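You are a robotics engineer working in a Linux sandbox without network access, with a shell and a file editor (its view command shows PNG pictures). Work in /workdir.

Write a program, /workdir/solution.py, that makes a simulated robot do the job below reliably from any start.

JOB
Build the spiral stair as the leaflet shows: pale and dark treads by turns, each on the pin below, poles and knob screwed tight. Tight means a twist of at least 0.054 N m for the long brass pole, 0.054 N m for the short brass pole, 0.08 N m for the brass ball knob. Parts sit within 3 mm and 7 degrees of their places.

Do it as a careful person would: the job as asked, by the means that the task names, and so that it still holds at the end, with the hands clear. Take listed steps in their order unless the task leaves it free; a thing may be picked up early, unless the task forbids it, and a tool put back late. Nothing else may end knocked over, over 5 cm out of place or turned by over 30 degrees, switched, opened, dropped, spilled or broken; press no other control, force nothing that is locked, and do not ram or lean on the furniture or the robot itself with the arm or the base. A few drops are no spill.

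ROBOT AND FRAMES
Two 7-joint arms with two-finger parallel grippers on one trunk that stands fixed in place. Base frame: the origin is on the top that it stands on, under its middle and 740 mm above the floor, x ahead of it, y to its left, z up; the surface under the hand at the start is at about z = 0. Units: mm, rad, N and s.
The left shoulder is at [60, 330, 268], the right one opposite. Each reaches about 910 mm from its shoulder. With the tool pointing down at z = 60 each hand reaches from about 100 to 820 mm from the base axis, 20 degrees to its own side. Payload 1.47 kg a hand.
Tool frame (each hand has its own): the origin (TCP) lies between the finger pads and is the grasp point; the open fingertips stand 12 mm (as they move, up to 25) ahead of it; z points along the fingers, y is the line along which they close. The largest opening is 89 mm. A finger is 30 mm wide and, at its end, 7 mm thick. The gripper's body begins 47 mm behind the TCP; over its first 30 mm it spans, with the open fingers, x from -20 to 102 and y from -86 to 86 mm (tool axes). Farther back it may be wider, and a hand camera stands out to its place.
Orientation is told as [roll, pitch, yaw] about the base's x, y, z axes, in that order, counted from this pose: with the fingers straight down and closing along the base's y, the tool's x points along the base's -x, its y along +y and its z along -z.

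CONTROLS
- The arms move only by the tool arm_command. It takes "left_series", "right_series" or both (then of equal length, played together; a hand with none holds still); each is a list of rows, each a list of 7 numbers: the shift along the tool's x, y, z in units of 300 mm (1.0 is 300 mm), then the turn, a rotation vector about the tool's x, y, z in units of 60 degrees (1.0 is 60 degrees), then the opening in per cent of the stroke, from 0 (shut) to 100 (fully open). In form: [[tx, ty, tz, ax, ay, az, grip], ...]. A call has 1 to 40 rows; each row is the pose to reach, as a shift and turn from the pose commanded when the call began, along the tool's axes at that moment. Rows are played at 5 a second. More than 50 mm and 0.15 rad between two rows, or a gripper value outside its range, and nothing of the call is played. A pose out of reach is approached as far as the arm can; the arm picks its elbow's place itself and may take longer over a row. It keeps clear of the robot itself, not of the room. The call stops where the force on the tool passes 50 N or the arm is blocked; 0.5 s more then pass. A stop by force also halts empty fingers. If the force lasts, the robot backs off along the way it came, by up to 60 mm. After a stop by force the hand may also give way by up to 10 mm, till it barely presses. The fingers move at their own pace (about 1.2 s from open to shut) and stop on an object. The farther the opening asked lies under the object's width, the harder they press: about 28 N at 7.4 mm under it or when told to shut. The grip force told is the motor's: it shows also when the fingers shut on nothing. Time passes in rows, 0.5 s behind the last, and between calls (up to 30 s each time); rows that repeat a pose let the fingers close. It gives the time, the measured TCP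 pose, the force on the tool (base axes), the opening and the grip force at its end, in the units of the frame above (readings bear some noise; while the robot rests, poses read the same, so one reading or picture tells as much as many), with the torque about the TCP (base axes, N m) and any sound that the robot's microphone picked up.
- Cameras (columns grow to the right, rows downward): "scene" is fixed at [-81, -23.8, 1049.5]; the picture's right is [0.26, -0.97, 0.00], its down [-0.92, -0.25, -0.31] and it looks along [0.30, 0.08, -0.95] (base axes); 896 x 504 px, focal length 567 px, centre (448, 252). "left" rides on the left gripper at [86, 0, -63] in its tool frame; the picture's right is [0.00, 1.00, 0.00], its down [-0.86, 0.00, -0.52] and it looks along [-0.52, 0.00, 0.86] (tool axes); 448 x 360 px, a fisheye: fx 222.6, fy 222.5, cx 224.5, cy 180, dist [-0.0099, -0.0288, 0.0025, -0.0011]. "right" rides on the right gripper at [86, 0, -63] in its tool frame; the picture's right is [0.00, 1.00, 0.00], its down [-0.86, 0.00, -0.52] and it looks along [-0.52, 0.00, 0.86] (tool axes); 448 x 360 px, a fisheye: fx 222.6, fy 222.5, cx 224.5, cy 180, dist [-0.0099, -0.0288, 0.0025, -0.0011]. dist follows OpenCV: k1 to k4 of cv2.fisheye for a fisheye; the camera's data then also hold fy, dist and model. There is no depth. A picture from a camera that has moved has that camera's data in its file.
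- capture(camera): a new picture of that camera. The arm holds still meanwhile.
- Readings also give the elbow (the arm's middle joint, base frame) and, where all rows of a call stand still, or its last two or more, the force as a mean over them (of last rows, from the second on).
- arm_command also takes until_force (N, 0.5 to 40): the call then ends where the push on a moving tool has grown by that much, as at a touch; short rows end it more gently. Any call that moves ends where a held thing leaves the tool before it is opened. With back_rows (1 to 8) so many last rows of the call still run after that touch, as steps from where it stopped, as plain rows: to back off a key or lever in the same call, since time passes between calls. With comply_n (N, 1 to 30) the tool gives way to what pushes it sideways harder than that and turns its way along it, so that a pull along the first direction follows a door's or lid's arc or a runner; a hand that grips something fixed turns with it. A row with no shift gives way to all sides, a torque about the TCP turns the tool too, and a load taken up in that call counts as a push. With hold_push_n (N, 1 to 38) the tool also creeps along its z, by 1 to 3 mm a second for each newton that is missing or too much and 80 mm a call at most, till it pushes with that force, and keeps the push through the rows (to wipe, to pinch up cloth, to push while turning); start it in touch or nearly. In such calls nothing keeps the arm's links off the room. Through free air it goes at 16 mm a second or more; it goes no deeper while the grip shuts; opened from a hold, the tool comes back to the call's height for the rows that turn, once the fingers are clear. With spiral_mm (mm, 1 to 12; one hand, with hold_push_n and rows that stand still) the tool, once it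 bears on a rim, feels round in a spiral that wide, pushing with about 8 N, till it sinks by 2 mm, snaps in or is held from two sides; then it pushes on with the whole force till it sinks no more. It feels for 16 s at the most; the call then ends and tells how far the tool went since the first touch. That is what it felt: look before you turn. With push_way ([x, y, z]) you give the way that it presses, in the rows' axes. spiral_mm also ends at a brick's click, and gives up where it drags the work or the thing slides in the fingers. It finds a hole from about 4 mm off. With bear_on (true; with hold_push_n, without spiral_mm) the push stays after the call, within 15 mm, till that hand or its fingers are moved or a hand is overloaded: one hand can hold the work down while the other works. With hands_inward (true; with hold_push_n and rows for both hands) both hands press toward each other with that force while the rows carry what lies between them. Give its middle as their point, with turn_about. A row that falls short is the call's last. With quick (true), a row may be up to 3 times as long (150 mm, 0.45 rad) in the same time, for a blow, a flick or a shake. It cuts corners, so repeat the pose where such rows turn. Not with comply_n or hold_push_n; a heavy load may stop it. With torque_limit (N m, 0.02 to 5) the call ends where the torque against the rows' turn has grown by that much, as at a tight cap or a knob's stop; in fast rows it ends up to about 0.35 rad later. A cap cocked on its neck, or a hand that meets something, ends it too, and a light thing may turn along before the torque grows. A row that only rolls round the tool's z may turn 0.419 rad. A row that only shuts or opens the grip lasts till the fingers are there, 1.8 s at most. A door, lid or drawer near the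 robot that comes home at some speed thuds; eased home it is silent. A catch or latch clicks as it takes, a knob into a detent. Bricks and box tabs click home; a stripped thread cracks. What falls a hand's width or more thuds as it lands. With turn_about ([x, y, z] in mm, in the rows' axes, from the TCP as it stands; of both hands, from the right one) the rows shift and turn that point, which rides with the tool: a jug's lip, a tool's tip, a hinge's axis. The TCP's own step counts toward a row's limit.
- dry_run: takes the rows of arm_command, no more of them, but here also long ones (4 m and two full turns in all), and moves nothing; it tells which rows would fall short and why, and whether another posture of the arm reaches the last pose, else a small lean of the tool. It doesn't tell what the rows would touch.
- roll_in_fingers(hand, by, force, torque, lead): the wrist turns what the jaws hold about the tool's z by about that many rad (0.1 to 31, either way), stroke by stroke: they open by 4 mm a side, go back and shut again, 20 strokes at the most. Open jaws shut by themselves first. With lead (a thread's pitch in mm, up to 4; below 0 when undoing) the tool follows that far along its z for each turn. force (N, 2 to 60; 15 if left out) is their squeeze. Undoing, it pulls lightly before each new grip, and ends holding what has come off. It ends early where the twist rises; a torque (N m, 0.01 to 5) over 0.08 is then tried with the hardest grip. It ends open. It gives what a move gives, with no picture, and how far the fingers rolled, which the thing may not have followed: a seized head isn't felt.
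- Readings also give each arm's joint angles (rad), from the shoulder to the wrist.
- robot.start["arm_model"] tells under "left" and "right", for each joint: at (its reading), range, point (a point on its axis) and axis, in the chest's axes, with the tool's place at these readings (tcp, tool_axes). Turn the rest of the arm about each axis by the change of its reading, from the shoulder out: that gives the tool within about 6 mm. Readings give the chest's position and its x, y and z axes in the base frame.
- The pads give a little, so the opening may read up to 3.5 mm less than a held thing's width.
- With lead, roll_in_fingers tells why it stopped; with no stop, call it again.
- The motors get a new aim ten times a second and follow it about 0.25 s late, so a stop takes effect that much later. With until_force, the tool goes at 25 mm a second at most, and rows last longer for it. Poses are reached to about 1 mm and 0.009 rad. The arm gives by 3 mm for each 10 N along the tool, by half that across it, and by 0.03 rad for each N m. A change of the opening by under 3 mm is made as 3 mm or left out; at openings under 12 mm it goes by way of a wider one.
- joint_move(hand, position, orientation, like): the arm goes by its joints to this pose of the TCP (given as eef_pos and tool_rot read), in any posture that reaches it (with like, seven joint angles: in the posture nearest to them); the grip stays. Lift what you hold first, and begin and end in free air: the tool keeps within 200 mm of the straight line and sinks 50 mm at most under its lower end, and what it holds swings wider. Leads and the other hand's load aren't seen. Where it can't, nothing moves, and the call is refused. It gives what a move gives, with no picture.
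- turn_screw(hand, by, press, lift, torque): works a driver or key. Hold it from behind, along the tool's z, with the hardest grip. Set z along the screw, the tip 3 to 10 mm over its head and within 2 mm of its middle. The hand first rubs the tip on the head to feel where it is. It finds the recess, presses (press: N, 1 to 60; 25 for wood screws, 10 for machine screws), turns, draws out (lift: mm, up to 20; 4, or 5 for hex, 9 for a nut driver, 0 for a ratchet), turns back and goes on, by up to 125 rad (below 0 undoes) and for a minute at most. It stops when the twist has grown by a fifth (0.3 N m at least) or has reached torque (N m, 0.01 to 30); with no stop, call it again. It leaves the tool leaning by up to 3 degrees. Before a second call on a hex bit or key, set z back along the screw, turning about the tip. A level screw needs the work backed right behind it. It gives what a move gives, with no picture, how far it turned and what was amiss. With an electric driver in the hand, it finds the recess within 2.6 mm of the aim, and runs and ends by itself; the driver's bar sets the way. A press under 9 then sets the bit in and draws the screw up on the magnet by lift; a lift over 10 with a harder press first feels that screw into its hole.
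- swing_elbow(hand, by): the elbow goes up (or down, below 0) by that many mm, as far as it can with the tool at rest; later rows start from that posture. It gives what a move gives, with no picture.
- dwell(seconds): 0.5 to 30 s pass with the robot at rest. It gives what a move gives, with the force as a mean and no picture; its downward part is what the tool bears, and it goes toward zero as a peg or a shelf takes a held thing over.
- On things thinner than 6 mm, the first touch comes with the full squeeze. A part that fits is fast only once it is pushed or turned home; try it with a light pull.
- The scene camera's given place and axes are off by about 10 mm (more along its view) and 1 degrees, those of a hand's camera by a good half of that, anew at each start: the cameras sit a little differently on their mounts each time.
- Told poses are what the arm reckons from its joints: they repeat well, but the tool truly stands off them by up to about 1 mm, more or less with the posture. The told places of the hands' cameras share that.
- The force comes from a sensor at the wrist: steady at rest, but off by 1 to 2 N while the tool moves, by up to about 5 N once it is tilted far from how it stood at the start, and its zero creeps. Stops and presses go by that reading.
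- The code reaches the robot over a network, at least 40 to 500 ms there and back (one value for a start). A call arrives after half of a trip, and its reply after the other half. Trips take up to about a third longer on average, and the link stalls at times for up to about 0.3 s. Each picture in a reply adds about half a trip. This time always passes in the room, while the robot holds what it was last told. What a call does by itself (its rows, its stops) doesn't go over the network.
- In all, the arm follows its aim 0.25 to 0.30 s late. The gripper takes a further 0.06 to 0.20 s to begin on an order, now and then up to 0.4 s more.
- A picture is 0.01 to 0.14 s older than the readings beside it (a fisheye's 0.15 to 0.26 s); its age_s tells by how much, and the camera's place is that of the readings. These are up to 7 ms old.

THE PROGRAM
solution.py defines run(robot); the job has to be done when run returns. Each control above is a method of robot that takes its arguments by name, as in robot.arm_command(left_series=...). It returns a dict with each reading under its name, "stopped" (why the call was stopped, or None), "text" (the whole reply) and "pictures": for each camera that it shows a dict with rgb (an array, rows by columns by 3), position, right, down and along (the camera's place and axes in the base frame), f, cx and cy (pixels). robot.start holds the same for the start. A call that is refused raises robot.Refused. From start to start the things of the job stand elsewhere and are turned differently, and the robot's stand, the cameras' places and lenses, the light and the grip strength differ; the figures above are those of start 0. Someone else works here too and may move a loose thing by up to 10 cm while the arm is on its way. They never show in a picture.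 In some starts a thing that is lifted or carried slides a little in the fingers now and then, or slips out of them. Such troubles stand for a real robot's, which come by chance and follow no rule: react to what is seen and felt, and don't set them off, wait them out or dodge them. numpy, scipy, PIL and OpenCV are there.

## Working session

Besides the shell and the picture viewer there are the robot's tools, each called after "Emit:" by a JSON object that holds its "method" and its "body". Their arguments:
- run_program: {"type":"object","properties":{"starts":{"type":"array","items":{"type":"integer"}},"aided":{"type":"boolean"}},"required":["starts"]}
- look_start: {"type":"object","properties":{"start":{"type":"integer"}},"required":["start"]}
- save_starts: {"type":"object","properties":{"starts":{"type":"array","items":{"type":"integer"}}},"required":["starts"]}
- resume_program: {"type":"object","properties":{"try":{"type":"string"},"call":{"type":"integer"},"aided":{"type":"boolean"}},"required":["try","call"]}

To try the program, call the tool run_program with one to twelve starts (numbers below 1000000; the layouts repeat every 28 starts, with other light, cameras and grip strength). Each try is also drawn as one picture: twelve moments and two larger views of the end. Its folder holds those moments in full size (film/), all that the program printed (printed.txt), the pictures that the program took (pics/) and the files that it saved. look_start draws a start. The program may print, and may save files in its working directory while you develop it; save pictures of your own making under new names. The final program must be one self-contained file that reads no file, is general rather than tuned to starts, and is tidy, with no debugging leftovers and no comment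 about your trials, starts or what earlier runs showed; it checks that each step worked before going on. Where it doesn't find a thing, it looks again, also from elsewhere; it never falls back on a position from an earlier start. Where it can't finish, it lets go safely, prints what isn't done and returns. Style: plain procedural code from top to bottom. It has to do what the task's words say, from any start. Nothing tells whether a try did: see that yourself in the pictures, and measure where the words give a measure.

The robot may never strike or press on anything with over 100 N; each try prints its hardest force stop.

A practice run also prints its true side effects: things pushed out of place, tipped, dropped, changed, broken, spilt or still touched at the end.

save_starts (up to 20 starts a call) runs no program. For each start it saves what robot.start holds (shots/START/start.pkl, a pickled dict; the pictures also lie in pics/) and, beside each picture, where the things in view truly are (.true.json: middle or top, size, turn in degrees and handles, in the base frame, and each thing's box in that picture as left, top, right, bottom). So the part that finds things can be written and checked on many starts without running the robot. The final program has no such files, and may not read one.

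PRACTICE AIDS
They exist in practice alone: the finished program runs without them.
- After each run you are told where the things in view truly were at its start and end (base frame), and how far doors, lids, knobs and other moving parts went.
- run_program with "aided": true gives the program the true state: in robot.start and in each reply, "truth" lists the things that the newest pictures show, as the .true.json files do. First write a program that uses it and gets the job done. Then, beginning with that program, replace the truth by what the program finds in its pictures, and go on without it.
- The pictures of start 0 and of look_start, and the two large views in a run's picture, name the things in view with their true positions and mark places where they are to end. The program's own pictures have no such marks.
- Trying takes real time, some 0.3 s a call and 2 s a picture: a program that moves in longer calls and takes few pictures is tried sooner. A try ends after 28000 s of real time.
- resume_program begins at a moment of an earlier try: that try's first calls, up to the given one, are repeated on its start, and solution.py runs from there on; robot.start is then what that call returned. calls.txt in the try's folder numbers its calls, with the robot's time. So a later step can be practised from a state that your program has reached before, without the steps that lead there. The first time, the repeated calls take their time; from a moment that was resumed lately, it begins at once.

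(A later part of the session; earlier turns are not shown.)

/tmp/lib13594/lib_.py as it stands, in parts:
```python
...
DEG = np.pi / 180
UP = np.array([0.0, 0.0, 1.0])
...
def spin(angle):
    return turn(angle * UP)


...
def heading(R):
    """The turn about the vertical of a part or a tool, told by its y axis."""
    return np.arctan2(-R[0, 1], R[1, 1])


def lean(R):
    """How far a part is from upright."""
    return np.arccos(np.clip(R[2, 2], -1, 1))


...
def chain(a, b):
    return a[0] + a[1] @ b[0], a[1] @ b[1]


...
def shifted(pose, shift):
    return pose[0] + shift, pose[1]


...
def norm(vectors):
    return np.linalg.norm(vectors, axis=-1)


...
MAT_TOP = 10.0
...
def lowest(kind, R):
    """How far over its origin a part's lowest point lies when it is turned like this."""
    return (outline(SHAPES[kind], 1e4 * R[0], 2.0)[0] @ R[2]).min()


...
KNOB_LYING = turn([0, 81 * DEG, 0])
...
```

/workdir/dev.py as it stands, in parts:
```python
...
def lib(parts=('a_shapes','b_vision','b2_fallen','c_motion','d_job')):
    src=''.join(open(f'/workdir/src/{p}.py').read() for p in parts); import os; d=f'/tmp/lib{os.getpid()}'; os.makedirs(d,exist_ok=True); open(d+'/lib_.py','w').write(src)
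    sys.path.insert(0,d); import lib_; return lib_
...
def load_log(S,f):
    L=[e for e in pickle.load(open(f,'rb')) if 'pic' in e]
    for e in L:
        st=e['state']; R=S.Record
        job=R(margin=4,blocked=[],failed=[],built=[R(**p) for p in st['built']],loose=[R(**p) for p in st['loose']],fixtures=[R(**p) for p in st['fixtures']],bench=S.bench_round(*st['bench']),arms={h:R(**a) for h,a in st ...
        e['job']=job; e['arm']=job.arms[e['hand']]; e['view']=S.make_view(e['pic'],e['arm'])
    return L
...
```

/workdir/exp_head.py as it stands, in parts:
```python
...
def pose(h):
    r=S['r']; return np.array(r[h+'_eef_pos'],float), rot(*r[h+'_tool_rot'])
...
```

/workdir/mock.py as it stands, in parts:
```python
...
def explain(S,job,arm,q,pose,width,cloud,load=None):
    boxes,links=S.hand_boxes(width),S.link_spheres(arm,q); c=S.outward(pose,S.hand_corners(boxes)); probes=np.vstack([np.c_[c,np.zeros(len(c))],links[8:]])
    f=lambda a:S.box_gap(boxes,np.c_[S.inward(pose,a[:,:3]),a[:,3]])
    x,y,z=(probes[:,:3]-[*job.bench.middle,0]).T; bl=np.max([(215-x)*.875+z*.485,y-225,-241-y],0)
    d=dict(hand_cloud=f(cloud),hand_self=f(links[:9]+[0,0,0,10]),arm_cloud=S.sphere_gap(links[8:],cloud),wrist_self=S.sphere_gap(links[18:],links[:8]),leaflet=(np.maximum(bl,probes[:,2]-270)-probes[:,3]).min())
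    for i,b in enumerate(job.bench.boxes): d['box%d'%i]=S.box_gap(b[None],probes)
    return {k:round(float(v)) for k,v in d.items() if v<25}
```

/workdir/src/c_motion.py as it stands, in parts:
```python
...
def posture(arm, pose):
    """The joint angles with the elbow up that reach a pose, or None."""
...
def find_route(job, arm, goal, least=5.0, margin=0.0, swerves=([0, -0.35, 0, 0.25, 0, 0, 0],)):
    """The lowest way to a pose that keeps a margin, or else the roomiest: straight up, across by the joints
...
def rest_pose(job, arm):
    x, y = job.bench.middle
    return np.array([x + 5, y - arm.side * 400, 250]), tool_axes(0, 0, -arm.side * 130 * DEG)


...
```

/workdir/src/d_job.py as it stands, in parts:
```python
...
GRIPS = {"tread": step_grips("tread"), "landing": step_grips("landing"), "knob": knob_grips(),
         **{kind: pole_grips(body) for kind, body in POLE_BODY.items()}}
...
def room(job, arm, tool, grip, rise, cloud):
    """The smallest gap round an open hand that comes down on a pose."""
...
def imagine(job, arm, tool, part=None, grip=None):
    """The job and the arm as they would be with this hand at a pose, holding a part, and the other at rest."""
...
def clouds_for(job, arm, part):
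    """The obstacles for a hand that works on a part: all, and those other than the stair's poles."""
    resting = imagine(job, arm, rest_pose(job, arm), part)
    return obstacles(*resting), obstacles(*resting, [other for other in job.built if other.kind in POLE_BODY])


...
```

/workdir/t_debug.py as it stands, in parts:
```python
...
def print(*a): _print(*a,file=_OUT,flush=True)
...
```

```bash
cd /workdir; cat > dead2.py <<'E'
import sys; sys.path.insert(0,'/workdir')
from dev import *
import mock
S=lib(); from lib_ import *
for run,call,kind,x,y,yaw in (('045_start159',760,'knob',-135,284,-86),('045_start159',760,'knob',-185,-298,-89),('045_start159',760,'knob',217,127,-125),('042_start153',700,'landing',-124,-303,-118)):
    L=load_log(S,f'/workdir/runs/{run}/log.pkl'); e=[e for e in L if e['n']<=call][-1]
    job=e['job']; x0,y0=job.bench.middle
    for a in job.arms.values(): a.held=None
    R=spin(yaw*DEG)@(KNOB_LYING if kind=='knob' else np.eye(3)); floor=MAT_TOP*(-125<x<220 and abs(y)<400)
    part=Record(kind=kind,pale=False,pose=(np.array([x0+x,y0+y,floor-lowest(kind,R)]),R)); job.loose=[part]; print(kind,part.pose[0].round())
    best=[]
    for arm in job.arms.values():
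        cl=clouds_for(job,arm,part)
        for g in GRIPS[part.kind]:
            tool=chain(part.pose,g.pose); gap=room(job,arm,tool,g,75,cl[0])
            if gap>-50: best.append((round(float(gap),1),arm.name,g.width,round(heading(tool[1])/DEG),round(180-lean(tool[1])/DEG),posture(arm,tool) is not None and mock.explain(S,job,arm,posture(arm,tool),tool,40,cl[0]),bool(find_route(*imagine(job,arm,rest_pose(job,arm)),shifted(tool,75*UP)))))
    for b in sorted(best,key=lambda b:-b[0])[:5]: print('  ',b)
E
python dead2.py
```

```text
knob [190. 304.   9.]
   (-1.1, 'left', 31, -176, 30, {'box0': 1, 'box1': -5}, True)
   (-4.6, 'right', 31, 134, 30, {'hand_cloud': 8, 'arm_cloud': 19, 'box0': 1, 'box1': -9}, False)
   (-4.6, 'right', 33, 159, 30, {'hand_cloud': 19, 'arm_cloud': 9, 'box0': 1, 'box1': -9}, False)
   (-4.6, 'left', 24, -71, 30, {'hand_self': 18, 'box0': 1, 'box1': -9}, True)
   (-4.6, 'left', 33, 29, 30, {'hand_self': 13, 'wrist_self': 25, 'box0': 1, 'box1': -9}, True)
knob [ 140. -278.    9.]
   (-29.7, 'left', 33, -154, 30, {'hand_cloud': -29, 'arm_cloud': 3, 'box0': 1, 'box1': 15}, False)
   (-40.0, 'left', 31, -129, 30, {'hand_cloud': -39, 'arm_cloud': -12, 'box0': 1, 'box1': 15}, False)
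   (-47.2, 'right', 24, 86, 56, {'hand_self': -45, 'box0': -25, 'box1': -10, 'box9': 8}, False)
knob [542. 147.  19.]
   (-2.0, 'right', 33, -10, 0, {'leaflet': -2, 'box0': 17, 'box1': 7}, True)
   (-4.2, 'right', 31, 15, 0, {'leaflet': -4, 'box0': 17, 'box1': 7}, True)
   (-4.2, 'left', 31, 15, 0, {'leaflet': -4, 'box0': 17, 'box1': 7}, True)
   (-9.2, 'left', 24, 55, 28, {'arm_cloud': 7, 'leaflet': -9, 'box0': 11, 'box1': 1}, True)
   (-9.9, 'left', 24, -125, 30, {'arm_cloud': 3, 'leaflet': -10, 'box0': 11, 'box1': 1}, True)
landing [ 150. -332.   10.]
   (-11.8, 'right', 24, -143, 45, {'hand_self': -10, 'box0': 11, 'box1': 1}, False)
   (-18.7, 'right', 24, -123, 45, {'hand_self': -17, 'box0': 11, 'box1': 1}, False)
   (-19.1, 'right', 24, 57, 40, {'hand_self': -16, 'box0': 17, 'box1': 7}, False)
   (-20.6, 'right', 24, 57, 40, {'hand_self': -19, 'box0': 21, 'box1': 11}, False)
   (-25.2, 'right', 24, -103, 45, {'hand_self': -24, 'box0': 11, 'box1': 1}, False)
```

```bash
cd /workdir; grep -n "tread 3 is on" -A36 runs/045_start155/debug.txt | cut -c1-150; cat > ent2.py <<'E'
import re,glob,sys,ast,numpy as np
rows=[]
for f in sorted(sum((glob.glob(f'runs/{r}_start*/debug.txt') for r in sys.argv[1:]),[])):
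    cur=None; on=False
    for l in open(f):
        m=re.search(r'choose ([a-z ]+?( \d+)?):.* (left|right) y(-?\d+) l28',l)
        if 'choose' in l: cur=m and (m.group(1),m.group(3),int(m.group(4))); on=False
        if not cur: continue
        if 'line_up' in l: on=True; feels=[]; ty=float(re.search(r'tool .* y(-?[\d.]+)',l).group(1))
        m=re.search(r'feel (\w+) off (\[.*?\]) F(\[.*?\])',l)
        if m and on: feels.append(ast.literal_eval(m.group(2))[2])
        if on and ('turn_to_pin' in l or 'does not go' in l):
            on=False; rows.append((f.split('/')[1],cur,len(feels),'does not' in l,ty))
n=np.array([r[2] for r in rows]); print(len(rows),np.bincount(n))
for k in sorted({r[1][0] for r in rows},key=lambda s:(len(s),s)): print(k,np.round(np.mean([r[2] for r in rows if r[1][0]==k]),1),end='; ')
print(); print([(r[0][-3:],r[1],r[2]) for r in rows if r[2]>7])
E
python ent2.py 039 040 042 045
```

```text
61:tread 3 is on
62-  [220] choose tread 4: [369.8, -233.3, 9.5] y147.7 l0.5 0.4s right y-180 l28 w24
63-  [228] pick_up [369.1, -233.4, 9.3] y147.9 l0.3 q0.81 w23.9
64-  [232] see_load q0.71/0.72 d[0.7, -1.3, 0.2] r[-0.6, 0.5, 0.7] w23.9
65-  [232] line_up stair [325.3, 19.1, 10.0] y0.4 l0.0 axis [326.0, 19.5, 90.0] tool [338.5, 28.6, 120.1] y31.0 l152.5
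66-  [236] feel True off [0.3, -0.1, 6.2] F[-0.9, -0.1, 0.5] w23.9
67-  [239] feel True off [-0.6, 0.1, 6.4] F[-1.2, -0.1, 0.6] w23.9
68-  [242] feel True off [0.6, -0.1, 6.6] F[-1.1, -0.2, 0.5] w23.9
69-  [245] feel True off [0.1, -0.0, 6.6] F[-0.7, -0.1, 0.5] w23.9
70-  [248] feel True off [0.1, 0.2, 6.0] F[-0.8, 0.0, 0.4] w23.9
71-  [251] feel True off [0.4, 0.7, 5.4] F[-1.0, 0.2, -0.5] w23.9
72-  [254] feel True off [-0.6, 0.2, 6.1] F[-1.1, 0.2, 0.5] w23.9
73-  [257] feel True off [0.6, -0.8, 7.7] F[-0.7, -0.1, 0.5] w23.9
74-  [260] feel True off [-0.8, 0.2, 6.9] F[-1.2, -0.3, 0.7] w23.9
75-  [263] feel True off [0.7, 0.1, 8.1] F[-0.8, 0.4, 0.5] w23.9
76-  [266] feel True off [0.2, -0.6, 6.8] F[-0.9, -0.5, 0.5] w23.9
77-  [269] feel True off [0.4, 0.7, 7.1] F[-0.7, -0.6, 0.4] w23.9
78-  [272] feel True off [0.0, -0.0, 6.2] F[-0.7, -0.5, 0.4] w23.9
79-  [275] feel True off [0.3, -0.1, 5.6] F[-0.1, -0.1, 0.5] w23.9
80-  [278] feel True off [0.0, 0.6, 5.9] F[-0.3, 0.0, 0.2] w23.9
81-  [281] feel True off [-0.3, 0.6, 6.2] F[-0.6, 0.5, 0.3] w23.9
82-  [284] feel True off [-0.4, -0.2, 7.0] F[-0.8, 0.5, 0.5] w23.9
83-  [287] feel True off [0.2, -0.5, 7.8] F[-0.9, -0.4, 0.5] w23.9
84-  [290] feel True off [-1.0, 0.2, 6.6] F[-1.1, -0.3, 0.6] w23.9
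85-tread 4: it does not go on; lining it up again
86-  [295] see_load q0.71/0.71 d[0.7, 0.0, -0.5] r[-0.2, -0.3, -0.1] w23.9
87-  [295] line_up stair [325.3, 19.3, 10.0] y0.4 l0.0 axis [326.2, 18.9, 90.0] tool [339.2, 28.3, 119.3] y31.0 l152.2
88-  [299] feel True off [0.1, 0.4, 7.4] F[-1.0, -0.7, 0.5] w23.9
89-  [302] feel True off [-0.7, -0.3, 7.8] F[-1.2, -0.3, 0.2] w23.9
90-  [305] feel True off [0.2, 0.5, 8.2] F[-1.1, -0.9, 0.5] w23.9
91-  [308] feel True off [0.2, -0.7, 7.0] F[-1.1, -0.8, 0.6] w23.9
92-  [311] feel True off [-0.0, 0.4, 6.2] F[-1.1, -0.8, -0.5] w23.9
93-  [314] feel True off [-0.1, 0.2, 6.9] F[-1.2, -0.2, 0.7] w23.9
94-  [317] feel True off [-0.0, 0.1, 7.9] F[-1.2, 0.1, 0.7] w23.9
95-  [320] feel True off [0.1, -0.5, 8.6] F[-0.9, -0.5, 0.5] w23.9
96-  [323] feel True off [0.5, 0.6, 8.5] F[-1.0, -0.6, 0.6] w23.9
97-  [326] feel True off [-0.6, -0.6, 7.7] F[-1.5, -0.8, 0.7] w23.9
580 [  0 469  10   5  31  22   9  14   3   0   0   0   0   4   4   1   0   1
   0   7]
landing 1.3; tread 1 2.2; tread 2 2.0; tread 3 1.7; tread 4 3.1; tread 5 2.0; tread 6 4.3; tread 7 2.8; tread 8 1.8; tread 9 1.0; tread 10 1.2; tread 11 1.0; 
[('112', ('tread 6', 'right', -120), 19), ('119', ('tread 6', 'right', -120), 19), ('124', ('tread 3', 'left', -165), 15), ('125', ('tread 7', 'right', -150), 8), ('125', ('tread 8', 'right', -180), 13), ('126', ('tread 3', 'left', -165), 13), ('126', ('tread 6', 'left', -120), 19), ('128', ('tread 6', 'right', -120), 8), ('139', ('tread 2', 'right', 150), 14), ('139', ('tread 6', 'right', -120), 19), ('139', ('tread 7', 'left', -150), 19), ('142', ('tread 4', 'left', -165), 14), ('145', ('tread 5', 'right', -135), 17), ('152', ('tread 7', 'left', -135), 19), ('154', ('tread 4', 'left', -120), 13), ('155', ('tread 1', 'left', -120), 14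), ('155', ('tread 4', 'right', -180), 19), ('155', ('tread 4', 'right', -180), 13), ('161', ('tread 8', 'right', -165), 8), ('163', ('tread 4', 'left', -120), 14)]
```

```bash
cd /workdir; cat > ent3.py <<'E'
import re,glob,sys,ast,numpy as np
P=[(0,0)]+[(s*np.cos(a),s*np.sin(a)) for s,c in ((1,6),(1.9,12)) for a in np.arange(c)*2*np.pi/c]
rows=[]
for f in sorted(sum((glob.glob(f'runs/{r}_start*/debug.txt') for r in sys.argv[1:]),[])):
    cur=None; on=False
    for l in open(f):
        m=re.search(r'choose ([a-z ]+?( \d+)?):.* (left|right) y(-?\d+) l28',l)
        if 'choose' in l: cur=m and (m.group(1),m.group(3),int(m.group(4))); on=False
        if not cur: continue
        if 'see_load' in l: d=ast.literal_eval(re.search(r' d(\[.*?\])',l).group(1))
        if 'line_up' in l:
            on=True; feels=[]; ty=float(re.search(r'tool .* y(-?[\d.]+)',l).group(1)); dl=d
            st,ax,tl=[np.array(ast.literal_eval(x))[:2] for x in re.findall(r'(\[-?[\d.]+, .*?\])',l)]
        m=re.search(r'feel (\w+) off (\[.*?\]) F(\[.*?\])',l)
        if m and on: feels.append((ast.literal_eval(m.group(2)),ast.literal_eval(m.group(3))))
        if on and ('turn_to_pin' in l or 'does not go' in l):
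            on=False
            if 'does not' in l or not feels: continue
            k=len(feels)-1; e=np.array(P[k])+np.array(feels[-1][0][:2])*0.5+(np.array(feels[-1][1][:2])-(np.array(feels[0][1][:2]) if k else 0))/2.5
            cam=(ax-tl)/np.linalg.norm(ax-tl)
            rows.append(dict(run=f.split('/')[1],step=cur[0],hand=cur[1],k=k,e=e,cam=cam,diff=st-ax,d=dl))
import pickle; pickle.dump(rows,open('/tmp/ent3.pkl','wb'))
def feats(r):
    c=r['cam']; n=np.array([-c[1],c[0]]); L=r['hand']=='left'
    return np.array([[L,0],[0,L],[1-L,0],[0,1-L],c,n,c*(r['diff']@c),n*(r['diff']@n),c*r['d'][0],n*r['d'][1],c*r['d'][2]],float).T
for name,sel in (('long',lambda r:r['step'] in [f'tread {i}' for i in range(1,8)]),('short',lambda r:r['step'] not in [f'tread {i}' for i in range(1,8)])):
    R=[r for r in rows if sel(r)]
    A=np.vstack([feats(r) for r in R]); y=np.concatenate([r['e'] for r in R]); b=np.linalg.lstsq(A,y,rcond=None)[0]
    se=np.sqrt(np.diag(np.linalg.inv(A.T@A)))*np.std(y-A@b)
    print(name,len(R),'rms',np.sqrt(np.mean(y**2)).round(2),'->',np.std(y-A@b).round(2))
    for n,v,s in zip('Lx Ly Rx Ry cam side diff_c diff_n dx dy dz'.split(),b,se): print('   ',n,round(v,2),'+-',round(s,2))
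    E=np.array([[r['e']@r['cam'],np.cross(r['cam'],r['e'])] for r in R]); print('   cam frame sd',E.std(0).round(2))
    for k in sorted({r['step'] for r in R}): print('   ',k,np.mean([r['e'] for r in R if r['step']==k],0).round(2),np.mean([r['cam'] for r in R if r['step']==k],0).round(1),np.mean([r['diff'] for r in R if r['step']==k],0).round(2))
E
python ent3.py 034 038 039 040 042 045 2>&1 | grep -v Deprec
```

```text
  E=np.array([[r['e']@r['cam'],np.cross(r['cam'],r['e'])] for r in R]); print('   cam frame sd',E.std(0).round(2))
long 502 rms 0.42 -> 0.37
    Lx -0.12 +- 0.03
    Ly 0.14 +- 0.03
    Rx -0.07 +- 0.03
    Ry -0.0 +- 0.03
    cam 0.05 +- 0.02
    side 0.0 +- 0.02
    diff_c 0.35 +- 0.03
    diff_n -0.08 +- 0.06
    dx 0.01 +- 0.02
    dy -0.12 +- 0.02
    dz -0.08 +- 0.02
   cam frame sd [0.45 0.37]
    tread 1 [-0.17 -0.01] [-0.5  0.8] [0.16 0.02]
    tread 2 [-0.16  0.08] [-0.9  0.1] [-0.03  0.24]
    tread 3 [-0.12 -0.02] [-0.9 -0.2] [-0.06  0.11]
    tread 4 [-0.26  0.05] [-0.5 -0.7] [-0.2  -0.38]
    tread 5 [-0.08  0.18] [-0.1 -0.9] [-0.03 -0.23]
    tread 6 [ 0.07 -0.23] [ 0.4 -0.8] [ 0.11 -0.29]
    tread 7 [-0.04  0.07] [ 0.7 -0.6] [ 0. -0.]
short 354 rms 0.38 -> 0.36
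    Lx -0.07 +- 0.04
    Ly -0.05 +- 0.04
    Rx -0.06 +- 0.03
    Ry 0.02 +- 0.03
    cam 0.07 +- 0.03
    side 0.03 +- 0.03
    diff_c 0.22 +- 0.03
    diff_n 0.11 +- 0.05
    dx 0.05 +- 0.03
    dy -0.06 +- 0.03
    dz -0.01 +- 0.03
   cam frame sd [0.4  0.34]
    landing [-0.18  0.15] [-0.6  0.7] [-0.09  0.36]
    tread 10 [0.01 0.06] [0.4 0.9] [0.46 0.23]
    tread 11 [-0.06  0.09] [0.  0.9] [0.19 0.14]
    tread 8 [0.1  0.04] [ 0.9 -0.1] [ 0.58 -0.12]
    tread 9 [0.09 0.03] [0.8 0.5] [0.47 0.12]
```

```bash
cd /workdir && wc -l src/*.py && cat build.sh
```

```text
  191 src/a_shapes.py
   83 src/b2_fallen.py
  471 src/b_vision.py
  328 src/c_motion.py
  771 src/d_job.py
 1844 total
#!/bin/bash
cd /workdir; (for f in a_shapes b_vision b2_fallen c_motion d_job; do cat src/$f.py; echo; echo; done) | python -c "
import sys,re; print(re.sub(r'\n{4,}','\n\n\n',sys.stdin.read()).rstrip())" > final.py
if [ "$1" = final ]; then cp final.py solution.py; else cat final.py t_debug.py $1 > solution.py; fi; python -m pyflakes solution.py 2>/dev/null; python -c "import ast;ast.parse(open('solution.py').read())"
```

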